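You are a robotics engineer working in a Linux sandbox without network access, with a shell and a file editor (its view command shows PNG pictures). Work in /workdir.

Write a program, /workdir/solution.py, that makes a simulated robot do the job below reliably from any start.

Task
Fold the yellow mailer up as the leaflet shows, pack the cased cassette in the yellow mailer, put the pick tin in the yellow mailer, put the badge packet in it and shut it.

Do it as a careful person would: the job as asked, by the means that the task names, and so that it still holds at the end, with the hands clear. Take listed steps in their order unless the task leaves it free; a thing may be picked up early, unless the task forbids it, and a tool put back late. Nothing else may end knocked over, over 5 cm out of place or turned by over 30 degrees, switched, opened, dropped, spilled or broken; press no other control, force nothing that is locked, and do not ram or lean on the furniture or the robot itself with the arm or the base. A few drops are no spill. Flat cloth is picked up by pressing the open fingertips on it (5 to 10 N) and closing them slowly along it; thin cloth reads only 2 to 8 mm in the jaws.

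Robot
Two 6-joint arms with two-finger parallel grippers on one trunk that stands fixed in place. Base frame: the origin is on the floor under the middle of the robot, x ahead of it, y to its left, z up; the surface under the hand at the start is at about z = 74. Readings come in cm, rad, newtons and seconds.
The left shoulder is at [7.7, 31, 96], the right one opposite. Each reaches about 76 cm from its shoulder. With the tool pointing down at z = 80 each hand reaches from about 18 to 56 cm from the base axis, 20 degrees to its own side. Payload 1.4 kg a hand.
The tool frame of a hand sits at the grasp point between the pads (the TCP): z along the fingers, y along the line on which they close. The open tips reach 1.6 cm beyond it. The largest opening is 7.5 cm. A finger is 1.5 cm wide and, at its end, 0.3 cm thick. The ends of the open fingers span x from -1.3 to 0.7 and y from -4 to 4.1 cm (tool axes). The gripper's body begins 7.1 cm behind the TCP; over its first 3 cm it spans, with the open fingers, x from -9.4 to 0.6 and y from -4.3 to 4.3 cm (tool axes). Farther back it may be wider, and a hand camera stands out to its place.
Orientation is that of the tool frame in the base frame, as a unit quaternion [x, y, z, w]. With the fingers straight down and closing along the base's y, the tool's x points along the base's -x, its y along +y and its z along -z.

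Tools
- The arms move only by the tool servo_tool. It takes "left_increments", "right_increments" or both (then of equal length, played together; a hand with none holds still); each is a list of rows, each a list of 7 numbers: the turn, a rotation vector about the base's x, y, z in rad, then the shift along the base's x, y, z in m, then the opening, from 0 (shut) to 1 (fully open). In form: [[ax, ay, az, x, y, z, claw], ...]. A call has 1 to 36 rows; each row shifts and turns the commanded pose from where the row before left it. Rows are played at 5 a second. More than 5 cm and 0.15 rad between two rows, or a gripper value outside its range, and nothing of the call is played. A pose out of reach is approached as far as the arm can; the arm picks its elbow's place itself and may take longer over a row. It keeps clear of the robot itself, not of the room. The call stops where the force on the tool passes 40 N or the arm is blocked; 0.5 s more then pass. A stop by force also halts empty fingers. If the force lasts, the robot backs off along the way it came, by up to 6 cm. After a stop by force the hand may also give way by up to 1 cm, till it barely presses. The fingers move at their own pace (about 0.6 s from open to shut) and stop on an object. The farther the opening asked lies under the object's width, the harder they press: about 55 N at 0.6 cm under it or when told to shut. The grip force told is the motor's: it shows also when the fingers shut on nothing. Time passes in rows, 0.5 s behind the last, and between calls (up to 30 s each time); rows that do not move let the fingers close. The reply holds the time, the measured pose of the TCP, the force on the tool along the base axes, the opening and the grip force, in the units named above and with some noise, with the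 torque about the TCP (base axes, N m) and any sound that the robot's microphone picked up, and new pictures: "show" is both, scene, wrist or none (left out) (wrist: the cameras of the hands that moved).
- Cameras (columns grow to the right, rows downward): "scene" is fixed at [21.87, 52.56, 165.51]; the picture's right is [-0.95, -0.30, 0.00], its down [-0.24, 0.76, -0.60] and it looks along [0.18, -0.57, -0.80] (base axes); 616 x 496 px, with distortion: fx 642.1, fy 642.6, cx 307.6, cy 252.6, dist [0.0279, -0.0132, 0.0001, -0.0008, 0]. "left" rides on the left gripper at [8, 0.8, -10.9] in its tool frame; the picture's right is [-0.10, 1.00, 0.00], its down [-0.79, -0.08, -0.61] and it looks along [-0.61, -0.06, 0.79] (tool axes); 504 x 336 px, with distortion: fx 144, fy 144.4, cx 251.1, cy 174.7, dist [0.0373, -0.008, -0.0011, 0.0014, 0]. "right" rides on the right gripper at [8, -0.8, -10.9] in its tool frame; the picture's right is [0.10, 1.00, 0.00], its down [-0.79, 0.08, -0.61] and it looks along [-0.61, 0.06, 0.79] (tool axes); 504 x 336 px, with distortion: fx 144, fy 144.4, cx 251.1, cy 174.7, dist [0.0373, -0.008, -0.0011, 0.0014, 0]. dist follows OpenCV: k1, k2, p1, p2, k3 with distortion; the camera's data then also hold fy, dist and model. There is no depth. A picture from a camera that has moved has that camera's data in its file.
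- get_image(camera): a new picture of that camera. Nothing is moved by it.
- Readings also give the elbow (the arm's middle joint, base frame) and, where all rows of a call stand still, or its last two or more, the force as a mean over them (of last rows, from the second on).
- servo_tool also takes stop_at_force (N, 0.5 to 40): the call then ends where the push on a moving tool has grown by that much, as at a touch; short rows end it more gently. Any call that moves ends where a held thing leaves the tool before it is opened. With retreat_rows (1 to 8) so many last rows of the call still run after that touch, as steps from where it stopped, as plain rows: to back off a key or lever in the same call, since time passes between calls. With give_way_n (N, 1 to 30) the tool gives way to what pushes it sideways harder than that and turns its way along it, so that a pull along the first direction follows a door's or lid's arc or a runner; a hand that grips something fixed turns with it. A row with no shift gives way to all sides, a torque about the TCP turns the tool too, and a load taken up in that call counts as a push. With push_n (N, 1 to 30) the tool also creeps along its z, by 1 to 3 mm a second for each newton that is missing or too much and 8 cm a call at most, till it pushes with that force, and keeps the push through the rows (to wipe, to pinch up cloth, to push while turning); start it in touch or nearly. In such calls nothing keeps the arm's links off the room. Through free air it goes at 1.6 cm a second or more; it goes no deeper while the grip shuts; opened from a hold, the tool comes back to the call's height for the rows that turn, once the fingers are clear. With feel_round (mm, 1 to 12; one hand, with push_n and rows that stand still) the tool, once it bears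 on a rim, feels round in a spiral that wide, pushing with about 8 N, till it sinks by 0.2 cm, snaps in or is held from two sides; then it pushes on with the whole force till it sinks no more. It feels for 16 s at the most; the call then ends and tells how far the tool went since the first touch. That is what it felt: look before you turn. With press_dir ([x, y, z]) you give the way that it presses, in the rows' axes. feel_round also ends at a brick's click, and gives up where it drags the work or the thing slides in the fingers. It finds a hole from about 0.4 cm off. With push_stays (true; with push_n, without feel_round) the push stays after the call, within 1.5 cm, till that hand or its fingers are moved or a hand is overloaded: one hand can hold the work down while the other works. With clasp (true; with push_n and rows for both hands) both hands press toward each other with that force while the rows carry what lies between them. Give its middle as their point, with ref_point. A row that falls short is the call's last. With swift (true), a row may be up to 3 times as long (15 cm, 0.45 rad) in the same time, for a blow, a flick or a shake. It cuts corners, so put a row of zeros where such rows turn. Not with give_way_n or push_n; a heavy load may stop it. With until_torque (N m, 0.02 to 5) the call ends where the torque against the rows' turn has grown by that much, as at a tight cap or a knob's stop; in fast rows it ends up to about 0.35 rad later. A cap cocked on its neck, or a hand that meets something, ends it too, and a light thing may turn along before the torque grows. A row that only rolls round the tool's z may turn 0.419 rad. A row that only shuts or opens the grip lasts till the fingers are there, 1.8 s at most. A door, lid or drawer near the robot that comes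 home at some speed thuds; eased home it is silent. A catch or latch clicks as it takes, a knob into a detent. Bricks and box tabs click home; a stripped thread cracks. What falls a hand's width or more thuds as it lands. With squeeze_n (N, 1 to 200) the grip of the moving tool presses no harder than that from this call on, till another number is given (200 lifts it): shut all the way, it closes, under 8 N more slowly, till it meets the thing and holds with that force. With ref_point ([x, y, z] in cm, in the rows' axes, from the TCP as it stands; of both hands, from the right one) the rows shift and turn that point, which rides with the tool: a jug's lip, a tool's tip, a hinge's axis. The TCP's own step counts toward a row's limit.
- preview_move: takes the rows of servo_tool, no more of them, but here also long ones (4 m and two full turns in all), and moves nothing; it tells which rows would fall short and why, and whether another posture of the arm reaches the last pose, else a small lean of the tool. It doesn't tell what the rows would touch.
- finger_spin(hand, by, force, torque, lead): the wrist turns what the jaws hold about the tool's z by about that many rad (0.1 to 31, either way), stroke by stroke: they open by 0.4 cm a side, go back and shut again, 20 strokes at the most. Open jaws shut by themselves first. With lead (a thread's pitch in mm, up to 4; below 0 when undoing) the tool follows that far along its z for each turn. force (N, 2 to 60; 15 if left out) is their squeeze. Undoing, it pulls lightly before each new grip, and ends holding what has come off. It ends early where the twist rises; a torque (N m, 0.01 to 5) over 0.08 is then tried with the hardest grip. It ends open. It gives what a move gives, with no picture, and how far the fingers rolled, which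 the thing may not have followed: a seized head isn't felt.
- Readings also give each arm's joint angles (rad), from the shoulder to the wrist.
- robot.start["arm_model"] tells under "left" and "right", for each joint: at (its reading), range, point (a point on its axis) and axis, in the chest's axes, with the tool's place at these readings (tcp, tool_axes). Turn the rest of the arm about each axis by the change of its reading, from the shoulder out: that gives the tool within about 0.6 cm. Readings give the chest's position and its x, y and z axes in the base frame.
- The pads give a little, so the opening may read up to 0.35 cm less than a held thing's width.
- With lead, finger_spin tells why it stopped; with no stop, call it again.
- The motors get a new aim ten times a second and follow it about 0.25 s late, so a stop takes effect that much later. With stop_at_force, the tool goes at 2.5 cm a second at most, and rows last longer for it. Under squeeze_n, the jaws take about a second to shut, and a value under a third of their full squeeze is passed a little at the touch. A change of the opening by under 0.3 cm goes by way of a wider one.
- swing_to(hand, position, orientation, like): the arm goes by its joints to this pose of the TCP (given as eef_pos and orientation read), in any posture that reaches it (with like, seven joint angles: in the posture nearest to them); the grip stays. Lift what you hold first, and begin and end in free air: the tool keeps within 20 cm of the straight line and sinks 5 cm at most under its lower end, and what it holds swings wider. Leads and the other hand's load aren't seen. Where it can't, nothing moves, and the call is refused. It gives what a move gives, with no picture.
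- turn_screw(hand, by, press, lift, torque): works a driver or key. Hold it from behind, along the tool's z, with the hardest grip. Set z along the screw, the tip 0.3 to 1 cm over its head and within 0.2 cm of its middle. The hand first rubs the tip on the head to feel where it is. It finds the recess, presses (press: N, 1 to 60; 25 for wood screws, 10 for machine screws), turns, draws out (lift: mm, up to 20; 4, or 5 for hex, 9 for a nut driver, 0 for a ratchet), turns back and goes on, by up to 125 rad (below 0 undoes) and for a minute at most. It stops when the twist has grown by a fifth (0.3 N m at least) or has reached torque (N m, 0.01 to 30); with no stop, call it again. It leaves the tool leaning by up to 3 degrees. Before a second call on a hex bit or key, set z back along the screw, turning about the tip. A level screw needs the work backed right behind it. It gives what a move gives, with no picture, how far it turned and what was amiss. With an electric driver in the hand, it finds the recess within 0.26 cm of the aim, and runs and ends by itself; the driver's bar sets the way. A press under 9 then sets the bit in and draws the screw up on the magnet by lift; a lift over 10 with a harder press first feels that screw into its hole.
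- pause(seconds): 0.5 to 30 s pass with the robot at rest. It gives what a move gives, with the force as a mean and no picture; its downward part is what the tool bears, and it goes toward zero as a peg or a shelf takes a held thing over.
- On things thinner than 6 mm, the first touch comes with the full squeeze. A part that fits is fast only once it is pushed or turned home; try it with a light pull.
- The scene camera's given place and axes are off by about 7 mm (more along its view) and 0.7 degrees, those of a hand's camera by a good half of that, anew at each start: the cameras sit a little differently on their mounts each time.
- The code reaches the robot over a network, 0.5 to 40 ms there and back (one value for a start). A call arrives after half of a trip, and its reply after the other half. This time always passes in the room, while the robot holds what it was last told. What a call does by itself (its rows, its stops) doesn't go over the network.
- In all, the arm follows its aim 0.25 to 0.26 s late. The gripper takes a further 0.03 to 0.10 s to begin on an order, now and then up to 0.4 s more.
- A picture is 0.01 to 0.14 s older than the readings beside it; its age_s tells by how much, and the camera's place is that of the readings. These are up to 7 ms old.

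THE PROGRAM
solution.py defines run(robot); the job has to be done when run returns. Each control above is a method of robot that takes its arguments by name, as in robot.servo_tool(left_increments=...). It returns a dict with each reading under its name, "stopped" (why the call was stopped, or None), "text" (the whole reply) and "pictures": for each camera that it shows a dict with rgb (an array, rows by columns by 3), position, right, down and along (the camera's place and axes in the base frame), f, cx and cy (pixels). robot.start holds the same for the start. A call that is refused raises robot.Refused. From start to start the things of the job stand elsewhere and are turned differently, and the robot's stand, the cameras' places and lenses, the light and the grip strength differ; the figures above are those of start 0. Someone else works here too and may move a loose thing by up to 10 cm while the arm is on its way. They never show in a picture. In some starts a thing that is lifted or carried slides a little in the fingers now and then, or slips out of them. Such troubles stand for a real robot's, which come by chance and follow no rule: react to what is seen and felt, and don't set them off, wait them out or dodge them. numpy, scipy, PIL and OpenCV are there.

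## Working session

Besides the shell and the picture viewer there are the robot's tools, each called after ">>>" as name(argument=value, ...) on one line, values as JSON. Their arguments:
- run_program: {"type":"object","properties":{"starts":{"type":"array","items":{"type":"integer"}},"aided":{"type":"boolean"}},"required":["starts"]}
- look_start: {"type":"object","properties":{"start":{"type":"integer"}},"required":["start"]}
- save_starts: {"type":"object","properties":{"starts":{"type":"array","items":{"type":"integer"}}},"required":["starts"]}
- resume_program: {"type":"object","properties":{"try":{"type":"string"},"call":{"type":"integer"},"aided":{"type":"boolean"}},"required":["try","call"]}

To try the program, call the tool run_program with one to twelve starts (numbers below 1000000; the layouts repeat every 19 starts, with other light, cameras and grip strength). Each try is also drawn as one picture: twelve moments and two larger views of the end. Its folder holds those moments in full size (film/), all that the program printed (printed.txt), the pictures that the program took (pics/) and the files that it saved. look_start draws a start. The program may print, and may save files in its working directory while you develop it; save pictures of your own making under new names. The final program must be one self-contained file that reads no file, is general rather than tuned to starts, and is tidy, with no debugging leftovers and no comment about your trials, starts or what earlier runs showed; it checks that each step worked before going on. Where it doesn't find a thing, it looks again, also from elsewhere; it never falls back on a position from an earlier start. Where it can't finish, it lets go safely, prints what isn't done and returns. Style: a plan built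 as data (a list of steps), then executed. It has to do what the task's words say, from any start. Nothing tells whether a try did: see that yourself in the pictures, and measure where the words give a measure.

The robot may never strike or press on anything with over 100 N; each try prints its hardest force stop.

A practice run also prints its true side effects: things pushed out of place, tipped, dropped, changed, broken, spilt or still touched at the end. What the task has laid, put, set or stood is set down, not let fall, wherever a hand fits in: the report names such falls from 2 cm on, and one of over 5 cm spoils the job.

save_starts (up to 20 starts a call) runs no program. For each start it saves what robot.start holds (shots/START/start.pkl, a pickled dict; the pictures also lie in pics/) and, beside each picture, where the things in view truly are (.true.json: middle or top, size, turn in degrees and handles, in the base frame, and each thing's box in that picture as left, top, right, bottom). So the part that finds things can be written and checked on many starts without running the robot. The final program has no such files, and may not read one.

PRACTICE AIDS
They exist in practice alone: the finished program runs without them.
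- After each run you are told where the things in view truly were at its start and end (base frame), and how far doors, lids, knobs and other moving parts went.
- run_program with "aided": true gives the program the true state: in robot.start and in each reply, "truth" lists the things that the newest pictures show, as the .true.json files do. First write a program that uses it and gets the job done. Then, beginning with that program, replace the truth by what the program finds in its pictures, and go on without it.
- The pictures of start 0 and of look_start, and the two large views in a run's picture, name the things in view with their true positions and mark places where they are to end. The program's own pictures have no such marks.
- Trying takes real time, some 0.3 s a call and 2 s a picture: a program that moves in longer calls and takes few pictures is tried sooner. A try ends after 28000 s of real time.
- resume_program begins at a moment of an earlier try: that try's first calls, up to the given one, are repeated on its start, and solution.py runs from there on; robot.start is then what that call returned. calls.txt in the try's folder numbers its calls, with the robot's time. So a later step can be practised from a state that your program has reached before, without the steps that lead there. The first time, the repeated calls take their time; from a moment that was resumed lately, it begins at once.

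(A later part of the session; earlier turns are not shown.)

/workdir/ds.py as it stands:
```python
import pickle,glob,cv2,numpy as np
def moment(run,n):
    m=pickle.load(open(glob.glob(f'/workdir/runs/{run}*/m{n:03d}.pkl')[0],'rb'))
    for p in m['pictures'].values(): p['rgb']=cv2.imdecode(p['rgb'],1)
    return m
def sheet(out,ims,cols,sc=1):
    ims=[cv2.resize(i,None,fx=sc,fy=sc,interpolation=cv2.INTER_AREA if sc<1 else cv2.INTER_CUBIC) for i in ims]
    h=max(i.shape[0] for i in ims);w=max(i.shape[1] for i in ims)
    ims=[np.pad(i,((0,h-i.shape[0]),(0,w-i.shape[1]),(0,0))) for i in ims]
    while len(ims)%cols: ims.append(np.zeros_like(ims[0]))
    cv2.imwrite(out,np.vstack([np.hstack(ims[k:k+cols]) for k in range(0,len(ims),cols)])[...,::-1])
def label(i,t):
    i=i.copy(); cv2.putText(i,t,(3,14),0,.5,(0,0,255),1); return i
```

```bash
cd /workdir && ls && wc -l dev/*.py && cat mk.sh lg.sh rl.py && ls runs/069_start19 runs/069_start19/pics | head -80
```

```text
__pycache__
cal.pkl
cal0.py
cal1.py
cal2.pkl
cal2.py
cal3.py
cal4.py
dev
dry.py
ds.py
ed.py
fit0.py
kp.py
last.sh
lg.sh
mk.sh
mont.py
o1.txt
o2.txt
off.py
pics
reach.py
rl.py
runs
shots
solution.py
start0
t1.py
t10.py
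t2.py
t3.py
t4.py
t5.py
t6.py
t7.py
t8.py
t9.py
tmpl.py
util.py
v
v.png
vt.py
   180 dev/a_kin.py
    97 dev/b_move.py
    52 dev/c_model.py
   323 dev/d_sight.py
   151 dev/e_items.py
   141 dev/f_job.py
   235 dev/g_items.py
   442 dev/h_fold.py
    69 dev/i_plan.py
    30 dev/x0.py
    21 dev/x1.py
    47 dev/x10.py
    74 dev/x11.py
    25 dev/x12.py
   109 dev/x13.py
   107 dev/x14.py
   112 dev/x15.py
   204 dev/x16.py
   210 dev/x17.py
   213 dev/x17_ok.py
    22 dev/x2.py
    21 dev/x3.py
    23 dev/x4.py
    47 dev/x5.py
    38 dev/x6.py
    26 dev/x7.py
    20 dev/x8.py
    40 dev/x9.py
     1 dev/x_cal.py
   111 dev/x_common.py
   134 dev/x_dev.py
     1 dev/x_state.py
  3326 total
#!/bin/bash
# mk.sh            : final program
# mk.sh dev [RUN STEP] [STOP]: with the recorder; RUN STEP resumes before that step
cd /workdir
cat dev/[a-i]_*.py > solution.py
if [ "$1" = dev ]; then
python3 - "$@" >> solution.py <<'P'
import sys,pickle,glob,base64,os
a=sys.argv[2:]
print('\nSTOP=',int(os.environ.get('STOP',99)))
if a:
    f=glob.glob(f'runs/{a[0]}*/states.pkl')[0]; s=pickle.load(open(f,'rb'))[int(a[1])]
    print('STATE=',repr(base64.b64encode(pickle.dumps(s,2)).decode())); print(f.split('/')[1],'call',s['call'],file=sys.stderr)
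else: print('STATE=None')
P
cat dev/x_dev.py >> solution.py
fi
python3 -m py_compile solution.py
#!/bin/bash
# lg.sh RUN START FROM [TO]: the log of steps FROM..TO
awk -v a=$3 -v b=${4:-$3} '/^== /{on=($2>=a && $2<=b)} on' /workdir/runs/$1*_start$2/log.txt | sed -E 's/ w0\.0[0-9]//g; s/lag/d/g; s/\. / /g; s/\.\]/]/g; s/ +/ /g; s/\[ /[/g; s/ \]/]/g; s/-0([] ])/0\1/g; s/^([0-9]+) t[0-9]+ [a-z_]+:/\1 /; s/>[a-z_]+:/>/'
# replay a look of a run offline: rl.py RUN START LOOK...
import sys,pickle,glob,json
for f in sorted(glob.glob('/workdir/dev/[a-i]_*.py')): exec(open(f).read())
from ds import sheet,label
np.set_printoptions(precision=1,suppress=True,linewidth=200)
src=open('/workdir/dev/x_dev.py').read(); exec(src[src.index('def short'):src.index('class Spy')])
def picture(d,n,cam):
    p=json.load(open(f'{d}/pics/{n:03d}_{cam}.json')); p={k:np.array(v) if isinstance(v,list) else v for k,v in p.items()}
    p['rgb']=cv2.imread(f'{d}/pics/{n:03d}_{cam}.png')[...,::-1]; return p
def draw(m,v,mask=False):
    im=np.clip(v.rgb,0,255).astype(np.uint8).copy()
    if mask: im[v.layers[...,2]<400]=(im[v.layers[...,2]<400]*0.7+np.array([60,0,60])).astype(np.uint8)
    o,p,a,free=m.outline.edges(m.panel_poses(),v.eye); sh=edge_profiles(v,p,a,free,0.3)[3]
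    for q,f in zip(v.pixels(p)[sh],free[sh]): cv2.circle(im,(int(q[0]*8),int(q[1]*8)),8,(0,0,255) if f else (255,0,0),-1,cv2.LINE_AA,3)
    return im
def replay(run,start,k):
    d=glob.glob(f'/workdir/runs/{run}*_start{start}')[0]; L=unplain(pickle.load(open(d+'/looks.pkl','rb'))[k])
    st=unplain(next(iter(pickle.load(open(d+'/states.pkl','rb')).values())))
    class R: start={**L['reading'],**st['start']}
    H=Hands(R); m=Mailer(H); vars(m).update(L['mailer']); m.locked.add('base')
    for h in SIDES: H.arm[h].error=m.errors[m.columns(h)]
    off=len(glob.glob(d+'/pics/*_*.png'))
    V=[m.view(c,picture(d,n+OFF(d),c)) for c,n in L['pics'].items()]
    A={k[14:].replace(' flap',''):t['now'] for k,t in L['truth'].items() if 'now' in t and k.startswith('yellow')}
    return m,V,L,A
def OFF(d):
    calls=open(d+'/calls.txt').read().splitlines(); st=next(iter(pickle.load(open(d+'/states.pkl','rb')).values()))
    n=sum('get_image' in c for c in calls[:st['call']]); last=max(int(f.split('/')[-1][:3]) for f in glob.glob(d+'/pics/*.png'))
    return n if last>=sum('get_image' in c for c in calls) else 0
if __name__=='__main__':
    ims=[]
    for k in map(int,sys.argv[3:]):
        m,V,L,A=replay(sys.argv[1],sys.argv[2],k); ok=m.track(V,L['doubt'],L['ranges']); f,c=m.support(V); t=L['truth'].get('yellow mailer')
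        print(k,ok,f'{f/c:.2f}',m.pose[:3,3],round(bearing(m.pose)),t and (t['centre'],t['yaw'],t['tilt']),' '.join(f'{short(n)}={v:.0f}({A.get(n,0):.0f})' for n,v in m.folds.items() if n in L['ranges'] or abs(v-A.get(n,v))>5 or (n=='base' and v>2)))
        ims+=[label(draw(m,v),str(k)) for v in V]
    sheet('/workdir/v.png',ims,3)
runs/069_start19:
calls.txt
film
film.png
log.txt
looks.pkl
pics
printed.txt
solution.py
states.pkl

runs/069_start19/pics:
094_left.json
094_left.png
100_scene.json
100_scene.png
101_right.json
101_right.png
102_left.json
102_left.png
108_scene.json
108_scene.png
109_right.json
109_right.png
110_left.json
110_left.png
117_scene.json
117_scene.png
118_right.json
118_right.png
119_left.json
119_left.png
122_scene.json
122_scene.png
123_right.json
123_right.png
124_left.json
124_left.png
132_scene.json
132_scene.png
133_right.json
133_right.png
134_left.json
134_left.png
137_scene.json
137_scene.png
138_right.json
138_right.png
139_left.json
139_left.png
147_scene.json
147_scene.png
148_right.json
148_right.png
149_left.json
149_left.png
152_scene.json
152_scene.png
153_right.json
153_right.png
154_left.json
154_left.png
164_scene.json
164_scene.png
165_right.json
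165_right.png
166_left.json
166_left.png
171_scene.json
171_scene.png
172_right.json
172_right.png
173_left.json
173_left.png
177_scene.json
177_scene.png
178_right.json
178_right.png
179_left.json
179_left.png
```

```bash
cd /workdir && cat dev/a_kin.py dev/b_move.py
```

```text
import re
from collections import namedtuple
from itertools import islice, product

import cv2
import numpy as np
from scipy.spatial.transform import Rotation

# Lengths are in cm. Angles are in degrees, except for joint angles and rotation vectors.
TABLE = 74.0
JAWS = 7.5
SIDES = {"right": 1, "left": -1}
OTHER = {"right": "left", "left": "right"}
X, Y, Z = np.eye(3)


# ---------------------------------------------------------------- geometry

def unit(v):
    v = np.asarray(v, float)
    return v / np.linalg.norm(v)


def spin(vector):
    return cv2.Rodrigues(np.asarray(vector, float))[0]


def spin_vector(matrix):
    return Rotation.from_matrix(matrix).as_rotvec()


def turn(axis, degrees):
    return spin(np.asarray(axis, float) * np.radians(degrees))


def frame(position=(0, 0, 0), rotation=None):
    pose = np.eye(4)
    pose[:3, 3] = position
    if rotation is not None:
        pose[:3, :3] = rotation
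    return pose


def about(point, axis, degrees):
    rotation = turn(axis, degrees)
    return frame(point - rotation @ point, rotation)


def nudge(six):
    return frame(six[:3], spin(six[3:]))


def invert(pose):
    return frame(-pose[:3, :3].T @ pose[:3, 3], pose[:3, :3].T)


def carry(pose, points):
    return np.asarray(points, float) @ pose[:3, :3].T + pose[:3, 3]


def blend(a, b, share):
    twist = spin_vector(b[:3, :3] @ a[:3, :3].T)
    return frame(a[:3, 3] + share * (b[:3, 3] - a[:3, 3]), spin(share * twist) @ a[:3, :3])


def gap(a, b):
    """Shift and rotation vector that lead from pose a to pose b."""
    return np.r_[b[:3, 3] - a[:3, 3], spin_vector(b[:3, :3] @ a[:3, :3].T)]


def lever(arm):
    """Maps a small shift and turn at one point to the shift and turn at another, this far from it."""
    matrix = np.eye(6)
    matrix[:3, 3:] = [[0, arm[2], -arm[1]], [-arm[2], 0, arm[0]], [arm[1], -arm[0], 0]]
    return matrix


def wrap(degrees, period=360):
    return (degrees + period / 2) % period - period / 2


def heading(degrees):
    return np.array([np.cos(np.radians(degrees)), np.sin(np.radians(degrees)), 0.0])


def bearing(pose):
    """The heading of a pose's x axis."""
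    return np.degrees(np.arctan2(pose[1, 0], pose[0, 0]))


def level(pose):
    """The pose set down flat on the table."""
    return frame((*pose[:2, 3], TABLE), turn(Z, bearing(pose)))


def attitude(yaw, lean=0.0, toward=0.0):
    """Tool axes: fingers down, the hand's back toward yaw, then the fingers leant toward a heading."""
    return turn(heading(toward - 90), lean) @ turn(Z, yaw) @ np.diag([-1.0, 1.0, -1.0])


# ---------------------------------------------------------------- arm model

class Kinematics:
    """An arm's chain, with small unknown errors at every link and at the camera's mount."""

    JOINTS = [0, 1, 3, 4, 5, 6]
    WRIST = np.array([-4.4, 0.0, -16.7])
    SPREAD = np.r_[[0.6] * 3, np.radians([0.65] * 3),                       # the arm's foot
                   [0.14] * 18,                                             # link lengths
                   np.radians([0.45, 0.45, 0.45, 2.0, 2.0, 2.0]),           # joint zeros
                   [0.3] * 3, np.radians([0.35] * 3)]                       # camera mount

    def __init__(self, model, chest):
        self.zero = np.array(model["at"])[self.JOINTS]
        self.limits = np.array(model["range"])[self.JOINTS]
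        self.points = np.array(model["point"])[self.JOINTS] + chest
        self.axes = np.array([unit(model["axis"][j]) for j in self.JOINTS])
        tool = Rotation.from_matrix(np.array(model["tool_axes"]).T).as_matrix()
        self.tool = frame(model["tcp"] + chest, tool)
        self.error = np.zeros(len(self.SPREAD))
        self.sense = np.sign(self.axes[0, 2])

    def links(self, q):
        """Nominal joint points, joint axes, link rotations and the tool's pose."""
        pose, points, axes, rotations = np.eye(4), [], [], []
        for point, axis, angle in zip(self.points, self.axes, np.degrees(q - self.zero)):
            pose = pose @ about(point, axis, angle)
            points.append(carry(pose, point))
            axes.append(pose[:3, :3] @ axis)
            rotations.append(pose[:3, :3])
        return np.array(points), np.array(axes), rotations, pose @ self.tool

    def nominal(self, q):
        return self.links(q)[3]

    def sensitivity(self, q):
        """The nominal tool pose, and how each error parameter shifts and turns it."""
        points, axes, rotations, tool = self.links(q)
        tcp = tool[:3, 3]
        slope = np.zeros((6, len(self.SPREAD)))
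        slope[:, :6] = lever(tcp - points[0])
        slope[:3, 6:24] = np.hstack(rotations)
        slope[:, 24:30] = np.r_[np.cross(axes, tcp - points).T, axes.T]
        return tool, slope

    def actual(self, pose):
        """Where the tool truly is when it reads this pose."""
        offset = self.sensitivity(self.solve(pose)[0])[1] @ self.error
        return frame(pose[:3, 3] + offset[:3], spin(offset[3:]) @ pose[:3, :3])

    def solve(self, pose):
        """Joint angles for a nominal pose, and the room left to the nearest joint limit (rad)."""
        wrist = carry(pose, self.WRIST) - self.points[0]
        azimuth = np.arctan2(wrist[1], wrist[0])
        local = spin(-azimuth * Z) @ pose[:3, :3]
        pitch = np.arctan2(-local[2, 2], local[0, 2])
        sway = np.arcsin(np.clip(local[1, 2], -1, 1))
        bent = spin(pitch * Y) @ spin(sway * Z) @ spin(np.pi / 2 * Y)
        twist = bent.T @ local
        roll = np.arctan2(twist[1, 0], twist[0, 0])
        out = np.hypot(*wrist[:2]) - 2.0 - 7.3 * np.cos(pitch)
        up = wrist[2] + self.points[0, 2] - self.points[1, 2] + 7.3 * np.sin(pitch)
        upper, fore, crook = 26.4, 25.22, 0.2402
        cosine = (out ** 2 + up ** 2 - upper ** 2 - fore ** 2) / (2 * upper * fore)
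        bend = np.arccos(np.clip(cosine, -1, 1))
        shoulder = np.arctan2(out, up) - np.arctan2(fore * np.sin(bend), upper + fore * np.cos(bend))
        elbow = bend + crook
        q = np.array([self.sense * azimuth, shoulder, elbow, pitch - shoulder - elbow + np.pi / 2,
                      np.pi / 2 - self.sense * sway, self.sense * roll])
        room = min((q - self.limits[:, 0]).min(), (self.limits[:, 1] - q).min(), 2 * (0.96 - cosine))
        return q, room

    def command_for(self, pose):
        """The pose to command so that the tool truly gets to this one."""
        command = pose
        for _ in range(2):
            offset = self.sensitivity(self.solve(command)[0])[1] @ self.error
            command = frame(pose[:3, 3] - offset[:3], spin(-offset[3:]) @ pose[:3, :3])
        return command


# ---------------------------------------------------------------- moving

class Trouble(Exception):
    """A step did not work out."""


class Hands:
    """Both arms: their commanded poses, their readings, and moves given as true poses."""

    CORNERS = np.array([*product((-9.4, 0.6), (-4.3, 4.3), (-7.1, -10)), *product((6.7, 9.3), (-2, 2), (-9.6, -12.2)),
                        *product((-7.4, -1.4), (-3, 3), [-20])])

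    def __init__(self, robot):
        self.robot = robot
        self.reading = robot.start
        chest = np.array(robot.start["chest position"])
        self.arm = {side: Kinematics(robot.start["arm_model"][side], chest) for side in SIDES}
        self.command = {side: self.read_pose(side) for side in SIDES}
        self.aim = dict(self.command)
        self.opening = {side: JAWS for side in SIDES}

    def read_pose(self, side):
        rotation = Rotation.from_quat(self.reading[side + "_orientation"]).as_matrix()
        return frame(self.reading[side + "_eef_pos"], rotation)

    def pose(self, side):
        return self.arm[side].actual(self.read_pose(side))

    def force(self, side):
        return np.array(self.reading[side + "_force"])

    def width(self, side):
        return self.reading[side + "_gripper_width"]

    def reaches(self, side, *poses):
        """Whether the arm gets to all these poses with the hand clear of the table and of the robot's shelf."""
        for pose in poses:
            x, y, z = carry(pose, self.CORNERS).T
            if z.min() < TABLE + 0.8 or np.any((x < 17) & (abs(y) < 43) & (z < 87.3)):
                return False
            arm = self.arm[side]
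            if arm.solve(pose)[1] < 0 or arm.solve(arm.command_for(pose))[1] < 0.05:
                return False
        return True

    def play(self, rows, **options):
        """Sends each hand's rows of (command pose, opening); returns why and in which row the arms stopped early."""
        for first in range(0, len(next(iter(rows.values()))), 36):
            increments = {}
            for side in rows:
                increments[side + "_increments"] = []
                for pose, opening in rows[side][first:first + 36]:
                    step = gap(self.command[side], pose)
                    increments[side + "_increments"].append(
                        [*map(float, np.r_[step[3:], step[:3] / 100, np.clip(opening / JAWS, 0, 1)])])
                    self.command[side], self.opening[side] = pose, opening
            self.reading = self.robot.servo_tool(**increments, **options)
            short = [line for line in self.reading["text"].splitlines() if "out of reach" in line]
            stopped = self.reading["stopped"] or (short and short[0])
            if stopped:
                number = re.search(r"row (\d+)", stopped)
                row = first + (int(number[1]) - 1 if number else 0)
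                for side in rows:
                    self.command[side], self.aim[side] = self.read_pose(side), self.pose(side)
                    self.opening[side] = rows[side][min(row, len(rows[side]) - 1)][1]
                return stopped, row
        return None, None

    def move(self, paths, step=4.0, rest=0, resumes=3, **options):
        """Moves hands together along straight legs through their lists of (true pose, opening)."""
        rows, aims, legs = {side: [] for side in paths}, dict(self.aim), []
        for leg in range(max(len(path) for path in paths.values())):
            goals = {side: path[min(leg, len(path) - 1)] for side, path in paths.items()}
            spans = [gap(aims[side], goals[side][0]) for side in paths]
            count = max(max(np.linalg.norm(s[:3]) / step, np.linalg.norm(s[3:]) / 0.13) for s in spans)
            count = max(1, int(np.ceil(count - 0.05)))
            legs += [leg] * count
            for side, (goal, opening) in goals.items():
                start, before = rows[side][-1] if rows[side] else (self.command[side], self.opening[side])
                end = self.arm[side].command_for(goal)
                rows[side] += [(blend(start, end, share), before + share * (opening - before))
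                               for share in np.arange(1, count + 1) / count]
                aims[side] = goal
        for side in rows:
            for pose, _ in rows[side]:
                if self.arm[side].solve(pose)[1] < 0:
                    raise Trouble(f"the {side} hand cannot reach {pose[:3, 3].round()}")
        self.aim = aims
        stopped, row = self.play({side: rows[side] + rows[side][-1:] * rest for side in rows}, **options)
        if stopped:
            # Card that snaps out from between open fingers ends a call, though nothing was meant to be held.
            snapped = "left the tool" in stopped and all(self.opening[side] for side in paths if f"{side} hand" in stopped)
            if not (snapped and resumes):
                raise Trouble(f"the arms {stopped}")
            leg = legs[min(row, len(legs) - 1)]
            self.move({side: path[leg:] or path[-1:] for side, path in paths.items()}, step, rest, resumes - 1, **options)
```

```bash
cd /workdir && cat dev/c_model.py dev/d_sight.py
```

```text
# ---------------------------------------------------------------- the mailer
# Its frame has the origin under the middle of the base, x to the right and y toward the lid.
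# The base's own fold angle tells how far the weight of the lid has rocked the mailer back.

CARD = 0.3


def mirrored(half):
    return half + [(-x, y) for x, y in half[::-1]]


def cut_pattern():
    """Each panel's parent, the way it sticks out, its crease's distance that way, and its flat outline."""
    panels = {
        "base": (None, -Y, -5.9, mirrored([(9.32, -5.9), (9.32, 5.9)])),
        "front wall": ("base", -Y, 5.9, mirrored([(0.2, -12.1), (0.8, -12.4), (1.1, -13.15), (9, -13.15), (9, -5.9)])),
        "back wall": ("base", Y, 5.9, mirrored([(9, 5.9), (9, 13.2)])),
        "lid": ("back wall", Y, 13.2, mirrored([(8.3, 13.2), (8.3, 24.75)])),
        "tuck": ("lid", Y, 24.75, mirrored([(7.85, 24.75), (7.8, 29.5), (7.5, 30.5), (6.8, 31.2), (5.8, 31.55)])),
    }
    ear = [(9, 6.2), (14, 6.2), (14.35, 6.6), (14.35, 11.4), (11.9, 12.8), (9, 13)]
    inner = [(17.32, -5.6), (24.25, -5.35), (24.25, -4.1), (24.55, -4.1), (24.55, -2.1), (24.25, -2.1)]
    wing = [(8.18, 13.45), (9.5, 13.7), (10.7, 14.3), (12, 15.3), (13.3, 16.7), (14.6, 18.3), (14.6, 21.75),
            (8.18, 24.1)]
    for side, sign in SIDES.items():
        for name, parent, crease, outline in [
            ("front ear", "front wall", 9, [(x, -y) for x, y in ear[::-1]]),
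            ("back ear", "back wall", 9, ear),
            ("outer wall", "base", 9.32, [(9.32, -6), (16.63, -6), (16.63, 6), (9.32, 6)]),
            ("wall top", f"{side} outer wall", 16.63, [(16.63, -5.65), (17.32, -5.65), (17.32, 5.65), (16.63, 5.65)]),
            ("inner wall", f"{side} wall top", 17.32, inner + [(x, -y) for x, y in inner[::-1]]),
            ("lid wing", "lid", 8.18, wing),
        ]:
            panels[f"{side} {name}"] = (parent, sign * X, crease, [(sign * x, y) for x, y in outline[::sign]])
    return panels


PANELS = cut_pattern()


def placement(name, folds):
    """Takes a panel from its place in the flat blank to its place under these fold angles."""
    if name is None:
        return np.eye(4)
    parent, outward, crease, _ = PANELS[name]
    return placement(parent, folds) @ about(outward * crease + Z * CARD / 2, np.cross(outward, Z), folds.get(name, 0))


def spot(name, folds, x, y, z=0.0):
    """Where a point of a panel gets to; z is 0 on its outer face."""
    return carry(placement(name, folds), [x, y, z])


# ---------------------------------------------------------------- pictures

def beads(*rods):
    """Rows of (x, y, z, radius) strung along rods, each given by its two end balls."""
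    return np.vstack([np.linspace(a, b, 2 + int(np.linalg.norm(np.subtract(a, b)[:3]) / min(a[3], b[3])))
                      for a, b in rods])


def robot_balls(hands):
    """Balls that cover the robot, to tell which parts of a picture it hides."""
    balls = [beads(*[((x, -40, 83.2, 4.8), (x, 40, 83.2, 4.8)) for x in (12.7, 6, -1)])]
    for side, arm in hands.arm.items():
        joints, axes = arm.links(arm.solve(hands.read_pose(side))[0])[:2]
        balls.append(beads(*[([*a, 6.0], [*b, 5.5]) for a, b in zip(joints[:3], joints[1:4])]))
        rods = [((-4.4, 0, -11, 3.6), (-4.4, 0, -21, 4.0)), ((0, 0, -11, 1.2), (8, 0, -11, 1.2)),
                ((8, -0.8, -11, 2.2), (8, 0.8, -11, 2.2))]
        rods += [((x, -3.6, -8.3, 2.3), (x, 3.6, -8.3, 2.3)) for x in (-1, -4.4, -7.8)]
        for sign in (-1, 1):
            inner = sign * hands.width(side) / 2
            rods += [((0, inner + sign * 0.2, 1.1, 1.0), (x, inner + sign * 1.3, -6.2, 2.0)) for x in (-0.5, -3.5, -6.5)]
        hand = beads(*rods)
        balls.append(np.c_[carry(hands.pose(side), hand[:, :3]), hand[:, 3]])
        motor = joints[4] + 6.5 * np.sign(arm.axes[4, 0]) * axes[4]
        balls.append(beads(([*joints[3], 4.5], [*motor, 4.5]), ([*joints[4], 4.0], [*motor, 4.5])))
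    return np.vstack(balls)


class View:
    """A picture with its camera, and how the errors of arms and mounts displace that camera."""

    COARSE = 4

    def __init__(self, picture, slope, errors, balls):
        self.rgb = cv2.GaussianBlur(picture["rgb"].astype(np.float32), (0, 0), 0.6)
        self.given = frame(picture["position"], np.c_[picture["right"], picture["down"], picture["along"]])
        self.lens = np.array([[picture["f"], 0, picture["cx"]], [0, picture["fy"], picture["cy"]], [0, 0, 1]])
        self.dist = np.array(picture["dist"], float)
        self.slope = slope
        self.displace(slope @ errors)
        green, blue = self.rgb[..., 1], self.rgb[..., 2]
        yellow = (np.minimum(green, self.rgb[..., 0]) - blue) / (green + 12)
        self.layers = np.dstack([yellow, np.log(green + 12), self.clear_range(balls)])
        some = self.rgb[::6, ::6].reshape(-1, 3)
        grey = some[(some.min(1) > 0.62 * some.max(1)) & (some.min(1) > 50) & (some.max(1) < 245)]
        white = np.median(np.r_[grey / grey[:, 1:2], np.ones((20, 3))], 0)
        self.hsv = cv2.cvtColor((self.rgb / white / 255).astype(np.float32), cv2.COLOR_RGB2HSV)

    def displace(self, six):
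        self.pose = frame(self.given[:3, 3] + six[:3], spin(six[3:]) @ self.given[:3, :3])
        self.eye = self.pose[:3, 3]

    def rays(self, pixels):
        flat = cv2.undistortPoints(np.asarray(pixels, float).reshape(-1, 1, 2), self.lens, self.dist)[:, 0]
        rays = np.c_[flat, np.ones(len(flat))] @ self.pose[:3, :3].T
        return rays / np.linalg.norm(rays, axis=1, keepdims=True)

    def pixels(self, points):
        """Where points show in the picture; far outside it if they are not in front of the lens."""
        local = carry(invert(self.pose), points)
        depth = np.maximum(local[..., 2], 1e-3)
        x, y = local[..., 0] / depth, local[..., 1] / depth
        k1, k2, p1, p2, _ = self.dist
        r2 = x * x + y * y
        radial = 1 + k1 * r2 + k2 * r2 * r2
        flat = np.stack([x * radial + 2 * p1 * x * y + p2 * (r2 + 2 * x * x),
                         y * radial + 2 * p2 * x * y + p1 * (r2 + 2 * y * y)], -1)
        limit = 1.1 * np.sum((self.lens[:2, 2] / self.lens[0, 0]) ** 2)
        return np.where((r2 < limit)[..., None], flat * np.diag(self.lens)[:2] + self.lens[:2, 2], -1e4)

    def clear_range(self, balls):
        """For each pixel, how far the camera sees before the robot is in the way."""
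        height, width = self.rgb.shape[:2]
        grid = (np.mgrid[:height // self.COARSE, :width // self.COARSE] + 0.5) * self.COARSE - 0.5
        rays = self.rays(np.dstack(grid[::-1]))
        clear = np.full(len(rays), 500.0)
        for *centre, radius in balls:
            centre = centre - self.eye
            distance = np.linalg.norm(centre)
            if distance > radius + 2.5:
                covered = rays @ centre > np.sqrt(distance ** 2 - radius ** 2)
                clear[covered] = np.minimum(clear[covered], distance - radius / 2)
        clear = clear.reshape(grid.shape[1:]).astype(np.float32)
        return cv2.resize(clear, (width, height), interpolation=cv2.INTER_NEAREST)

    def sample(self, pixels, layers=None):
        pixels = pixels.astype(np.float32)
        return cv2.remap(self.layers if layers is None else layers, pixels[..., 0], pixels[..., 1], cv2.INTER_LINEAR)


# ---------------------------------------------------------------- finding the mailer

class Outline:
    """Points along the edges of all panels, and a map that tells which panel lies where in the blank."""

    SCALE, MARGIN = 10, 36
    NAMES = list(PANELS)
    GRID = np.array([[x, y, 0] for x in np.arange(-24, 25, 3) for y in np.arange(-12, 32, 2.5)], float)

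    def __init__(self):
        self.map = np.full([2 * self.SCALE * self.MARGIN] * 2, 255, np.uint8)
        owner, points, tangents = [], [], []
        for index, (_, _, _, corners) in enumerate(PANELS.values()):
            corners = np.array(corners, float)
            cv2.fillPoly(self.map, [np.round((corners + self.MARGIN) * self.SCALE).astype(np.int32)], index)
            for a, b in zip(corners, np.roll(corners, -1, 0)):
                count = int(np.linalg.norm(b - a) / 0.8)
                for share in (np.arange(count) + 0.5) / max(count, 1):
                    owner.append(index)
                    points.append([*(a + share * (b - a)), CARD / 2])
                    tangents.append([*unit(b - a), 0])
        self.owner, self.points, self.tangents = np.array(owner), np.array(points), np.array(tangents)
        self.hangs_on = np.eye(len(PANELS), dtype=bool)
        for index, (parent, *_) in enumerate(PANELS.values()):
            if parent:
                self.hangs_on[index] |= self.hangs_on[self.NAMES.index(parent)]

    def panel_at(self, xy):
        cells = np.clip(np.round((xy + self.MARGIN) * self.SCALE), 0, len(self.map) - 1).astype(int)
        return self.map[cells[..., 1], cells[..., 0]]

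    def first_hit(self, poses, eye, targets):
        """The first panel on the way from the eye through each target, and how far past the target it is."""
        rotations = poses[:, :3, :3]
        origins = np.einsum("kji,kj->ki", rotations, eye - poses[:, :3, 3])[:, None]
        rays = (targets - eye) @ rotations
        share = (CARD / 2 - origins[..., 2]) / (rays[..., 2] + 1e-9)
        hit = self.panel_at(origins[..., :2] + share[..., None] * rays[..., :2]) == np.arange(len(poses))[:, None]
        share = np.where(hit & (share > 0), share, np.inf)
        return share.argmin(0), (share.min(0) - 1) * np.linalg.norm(targets - eye, axis=1)

    def edges(self, poses, eye, among=None):
        """Visible edge points: their panel, place, the way across the edge, and whether no card is behind."""
        chosen = slice(None) if among is None else among[self.owner]
        owner = self.owner[chosen]
        rotations = poses[owner, :3, :3]
        points = np.einsum("nij,nj->ni", rotations, self.points[chosen]) + poses[owner, :3, 3]
        tangents = np.einsum("nij,nj->ni", rotations, self.tangents[chosen])
        normals = rotations[:, :, 2]
        across = np.cross(tangents, points - eye)
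        broadside = np.linalg.norm(across, axis=1) / np.linalg.norm(points - eye, axis=1)
        across /= np.linalg.norm(across, axis=1, keepdims=True)
        across *= np.sign((across * np.cross(tangents, normals)).sum(1))[:, None]
        inner = points - 0.1 * across
        points = points + CARD / 2 * normals * np.clip(4 * (across * normals).sum(1), -1, 1)[:, None]
        behind, beyond = self.first_hit(poses, eye, points + 0.3 * across)
        level = (abs((poses[behind, :3, 2] * normals).sum(1)) > 0.95) & (abs(beyond) < 1.5)
        seen = (self.first_hit(poses, eye, inner)[1] > -0.5) & (beyond > -0.7) & ~level & (broadside > 0.3)
        return owner[seen], points[seen], across[seen], np.isinf(beyond[seen])


def edge_profiles(view, points, across, free, reach):
    """Searches across each edge point: offsets in cm, edge strength at each, and the pixels to a cm."""
    centre = view.pixels(points)
    step = (view.pixels(points + 0.02 * across) - centre) / 0.02
    scale = np.linalg.norm(step, axis=1, keepdims=True) + 1e-6
    span = np.clip(scale * reach, 2.0, 45.0)
    offsets = np.linspace(-1, 1, 25) * span
    half = np.maximum(1.3, span / 12)
    before, after = (view.sample(centre[:, None] + (offsets + shift)[..., None] * (step / scale)[:, None])
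                     for shift in (-half, half))
    rim = (before[..., 0] - after[..., 0] - 0.08) / 0.25 * (before[..., 0] > 0.45)
    fold = (abs(before[..., 1] - after[..., 1]) - 0.04) / 0.2 * (np.minimum(before, after)[..., 0] > 0.4)
    shown = np.minimum(before, after)[..., 2] > np.linalg.norm(points - view.eye, axis=1)[:, None]
    shown &= shown[:, 12:13]
    return offsets / scale, np.maximum(np.where(free[:, None], rim, fold), 0) * shown, scale[:, 0], shown[:, 12]


class Mailer:
    """What is known of the mailer, and of the errors of arms and cameras, from all pictures so far."""

    PER_ARM = len(Kinematics.SPREAD)
    WOBBLE = np.r_[[0.09] * 3, np.radians([0.16] * 3)]

    def __init__(self, hands):
        self.hands = hands
        self.outline = Outline()
        self.pose = frame((38, 0, TABLE))
        self.folds, self.locked = dict.fromkeys(PANELS, 0.0), {"base"}
        spread = np.r_[Kinematics.SPREAD, Kinematics.SPREAD, [0.6] * 3, np.radians([0.5] * 3)]
        self.errors, self.certainty = np.zeros(len(spread)), np.diag(spread ** -2.0)

    def columns(self, side):
        first = list(SIDES).index(side) * self.PER_ARM
        return slice(first, first + self.PER_ARM)

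    def view(self, camera, picture):
        slope = np.zeros((6, len(self.errors)))
        if camera in SIDES:
            arm = self.hands.arm[camera]
            tool, part = arm.sensitivity(arm.solve(self.hands.read_pose(camera))[0])
            part = lever(picture["position"] - tool[:3, 3]) @ part
            part[:, -6:] = np.kron(np.eye(2), tool[:3, :3])
            slope[:, self.columns(camera)] = part
        else:
            slope[:, -6:] = np.eye(6)
        return View(picture, slope, self.errors, robot_balls(self.hands))

    def covers(self, points):
        """Which points, given in the mailer's frame, lie under the flat blank."""
        return self.outline.panel_at(points[..., :2]) < 255

    def panel_poses(self, **changed):
        return np.array([self.pose @ placement(name, {**self.folds, **changed}) for name in PANELS])

    def search(self, views, radius, swing):
        """Finds the mailer on the table, within a radius and a turn of where it was, by the yellow in the pictures."""
        owner = self.outline.panel_at(Outline.GRID[:, :2])
        flat, owner = Outline.GRID[owner < 255], owner[owner < 255]
        poses = np.array([placement(name, self.folds) for name in PANELS])[owner]
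        points = np.einsum("nij,nj->ni", poses[:, :3, :3], flat) + poses[:, :3, 3]
        for cell, angle in ((2.5, 10), (1, 3)):
            steps = np.arange(-round(radius / cell), round(radius / cell) + 1) * cell
            shifts, best = np.array([[x, y, 0] for x in steps for y in steps]), (-np.inf, None)
            for yaw in np.arange(-round(swing / angle), round(swing / angle) + 1) * angle:
                pose = level(self.pose) @ frame(rotation=turn(Z, yaw))
                places, score = carry(pose, points) + shifts[:, None], 0
                for view in views:
                    seen = view.sample(view.pixels(places))
                    shown = seen[..., 2] > np.linalg.norm(places - view.eye, axis=2)
                    score = score + (np.clip((seen[..., 0] - 0.55) * 10, -1, 1) * shown).sum(1)
                best = max(best, (score.max(), frame(shifts[score.argmax()]) @ pose), key=lambda entry: entry[0])
            self.pose, radius, swing = best[1], 3, 9

    def track(self, views, doubt, ranges):
        """Fits the pose, known to within doubt, and the folds named in ranges; tells if the pictures bear it out."""
        pose, folds = self.pose, self.folds
        spread = (doubt, doubt, 0.1, 1, 1, 3 * doubt)
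        rockings = (0, folds["back wall"]) if 8 < folds["back wall"] < 70 else (0,)
        for radius in (0, 12):
            fits = []
            for rocked in rockings:
                self.pose, self.folds = level(pose), {**folds, "base": rocked}
                if radius:
                    self.search(views, radius, 40)
                loose = self.settle(views, spread, ranges)
                found, count = np.array([self.support([view]) for view in views]).T
                fits.append((found.sum() / (count.sum() + 15), self.pose, self.folds, loose, found > 0.5 * count))
            share, self.pose, self.folds, loose, agrees = max(fits, key=lambda entry: entry[0])
            if share > 0.55:
                good = [view for view, agreed in zip(views, agrees) if agreed]
                self.errors, self.certainty = self.fit(good, (1, 0.6, 0.4, 0.3), spread, loose)
                for side in SIDES:
                    self.hands.arm[side].error = self.errors[self.columns(side)]
                for view in views:
                    view.displace(view.slope @ self.errors)
                return True
        self.pose, self.folds = pose, folds
        return False

    def settle(self, views, spread, ranges):
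        """Fits the sure panels first, then each unsure fold, then all together; returns the slack of the folds."""
        loose = dict.fromkeys(("base", "back wall"), 8) if self.folds["base"] else {}
        ranges = {name: limits for name, limits in ranges.items() if name not in loose}
        sure = ~self.outline.hangs_on[:, [Outline.NAMES.index(name) for name in ranges]].any(1)
        self.fit(views, np.geomspace(1.5 * spread[0] + 0.5, 0.5, int(5 + 2 * spread[0])), spread, loose, sure)
        for name, (low, high) in ranges.items():
            self.scan(views, name, low, high)
            loose[name] = 6
        self.fit(views, (1, 0.7, 0.5, 0.4), spread, loose)
        return loose

    def support(self, views, name=None, **changed):
        """How many of the visible edge points of a panel and those on it lie on an edge, and how many there are."""
        among = self.outline.hangs_on[:, Outline.NAMES.index(name or "base")]
        poses, found, count = self.panel_poses(**changed), 0.0, 0
        for view in views:
            _, points, across, free = self.outline.edges(poses, view.eye, among)
            if len(points):
                offsets, strength, _, shown = edge_profiles(view, points, across, free, 0.3)
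                found += (np.minimum(strength, 1) * (1 - 0.3 * np.linspace(-1, 1, 25) ** 2)).max(1).sum()
                count += shown.sum()
        return found, count

    def scan(self, views, name, low, high):
        """Sets a fold to the angle in this range that the pictures bear out best."""
        angles = np.arange(low, high + 1, 4.0)
        found, count = np.array([self.support(views, name, **{name: angle}) for angle in angles]).T
        self.folds[name] = angles[np.argmax(found - 0.45 * count - abs(angles - self.folds[name]) / 30)]

    def fit(self, views, reaches, doubt, loose=(), among=None):
        """Moves pose and folds onto the edges seen, and returns what these tell of the errors."""
        known, first = len(self.errors), 6 + len(PANELS)
        slack = [dict(loose).get(name, 0.05 if name in self.locked else 1.5) for name in PANELS]
        spread = np.r_[doubt[:3], np.radians([*doubt[3:], *slack]), np.ones(known), np.tile(self.WOBBLE, len(views))]
        shared = slice(first, first + known)
        prior = np.diag(spread ** -2.0)
        prior[shared, shared] = self.certainty
        start, start_folds, change = self.pose, np.array(list(self.folds.values())), np.zeros(len(spread))
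        for reach in reaches:
            normal, pull, poses = prior.copy(), -prior @ change, self.panel_poses()
            for index, view in enumerate(views):
                own = slice(first + known + 6 * index, first + known + 6 * index + 6)
                view.displace(view.slope @ (self.errors + change[shared]) + change[own])
                rows, offsets, weights = self.measure(view, poses, reach, among)
                mapping = np.zeros((first + 6, len(spread)))
                mapping[:first, :first] = np.eye(first)
                mapping[first:, shared], mapping[first:, own] = view.slope, np.eye(6)
                normal += mapping.T @ (rows.T * weights @ rows) @ mapping
                pull += mapping.T @ (rows.T * weights @ offsets)
            change += np.linalg.solve(normal, pull)
            self.pose = frame(start[:3, 3] + change[:3], spin(change[3:6]) @ start[:3, :3])
            self.folds = dict(zip(PANELS, start_folds + np.degrees(change[6:first])))
        return self.errors + change[shared], np.linalg.inv(np.linalg.inv(normal)[shared, shared])

    def measure(self, view, poses, reach, among):
        """Offsets of the edges in a picture, their weights, and how pose, folds and camera would move them."""
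        owner, points, across, free = self.outline.edges(poses, view.eye, among)
        offsets, strength, scale, _ = edge_profiles(view, points, across, free, reach)
        peak = np.minimum(strength, 1.5) * (1 - 0.6 * np.linspace(-1, 1, 25) ** 2)
        near = abs(np.arange(25) - peak.argmax(1)[:, None]) <= 1 + 12 / np.clip(scale * reach, 2, 45)[:, None]
        offset = (offsets * near * strength ** 3).sum(1) / ((near * strength ** 3).sum(1) + 1e-9)
        noise = (0.6 / scale) ** 2 + np.where(free, 0.12, 0.3) ** 2 + (0.25 * reach) ** 2
        weights = np.minimum(peak.max(1), 1) / noise / (1 + offset ** 2 / (0.1 * reach ** 2 + (0.8 / scale) ** 2))
        moment = np.cross(points, across)
        hinges = np.zeros((len(points), len(PANELS)))
        for index, (_, outward, crease, _) in enumerate(PANELS.values()):
            axis, pivot = poses[index, :3, :3] @ np.cross(outward, Z), carry(poses[index], outward * crease)
            hinges[:, index] = (moment - np.cross(pivot, across)) @ axis * self.outline.hangs_on[owner, index]
        rows = np.c_[across, moment - np.cross(self.pose[:3, 3], across), hinges,
                     -across, np.cross(view.eye, across) - moment]
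        return rows, offset, weights
```

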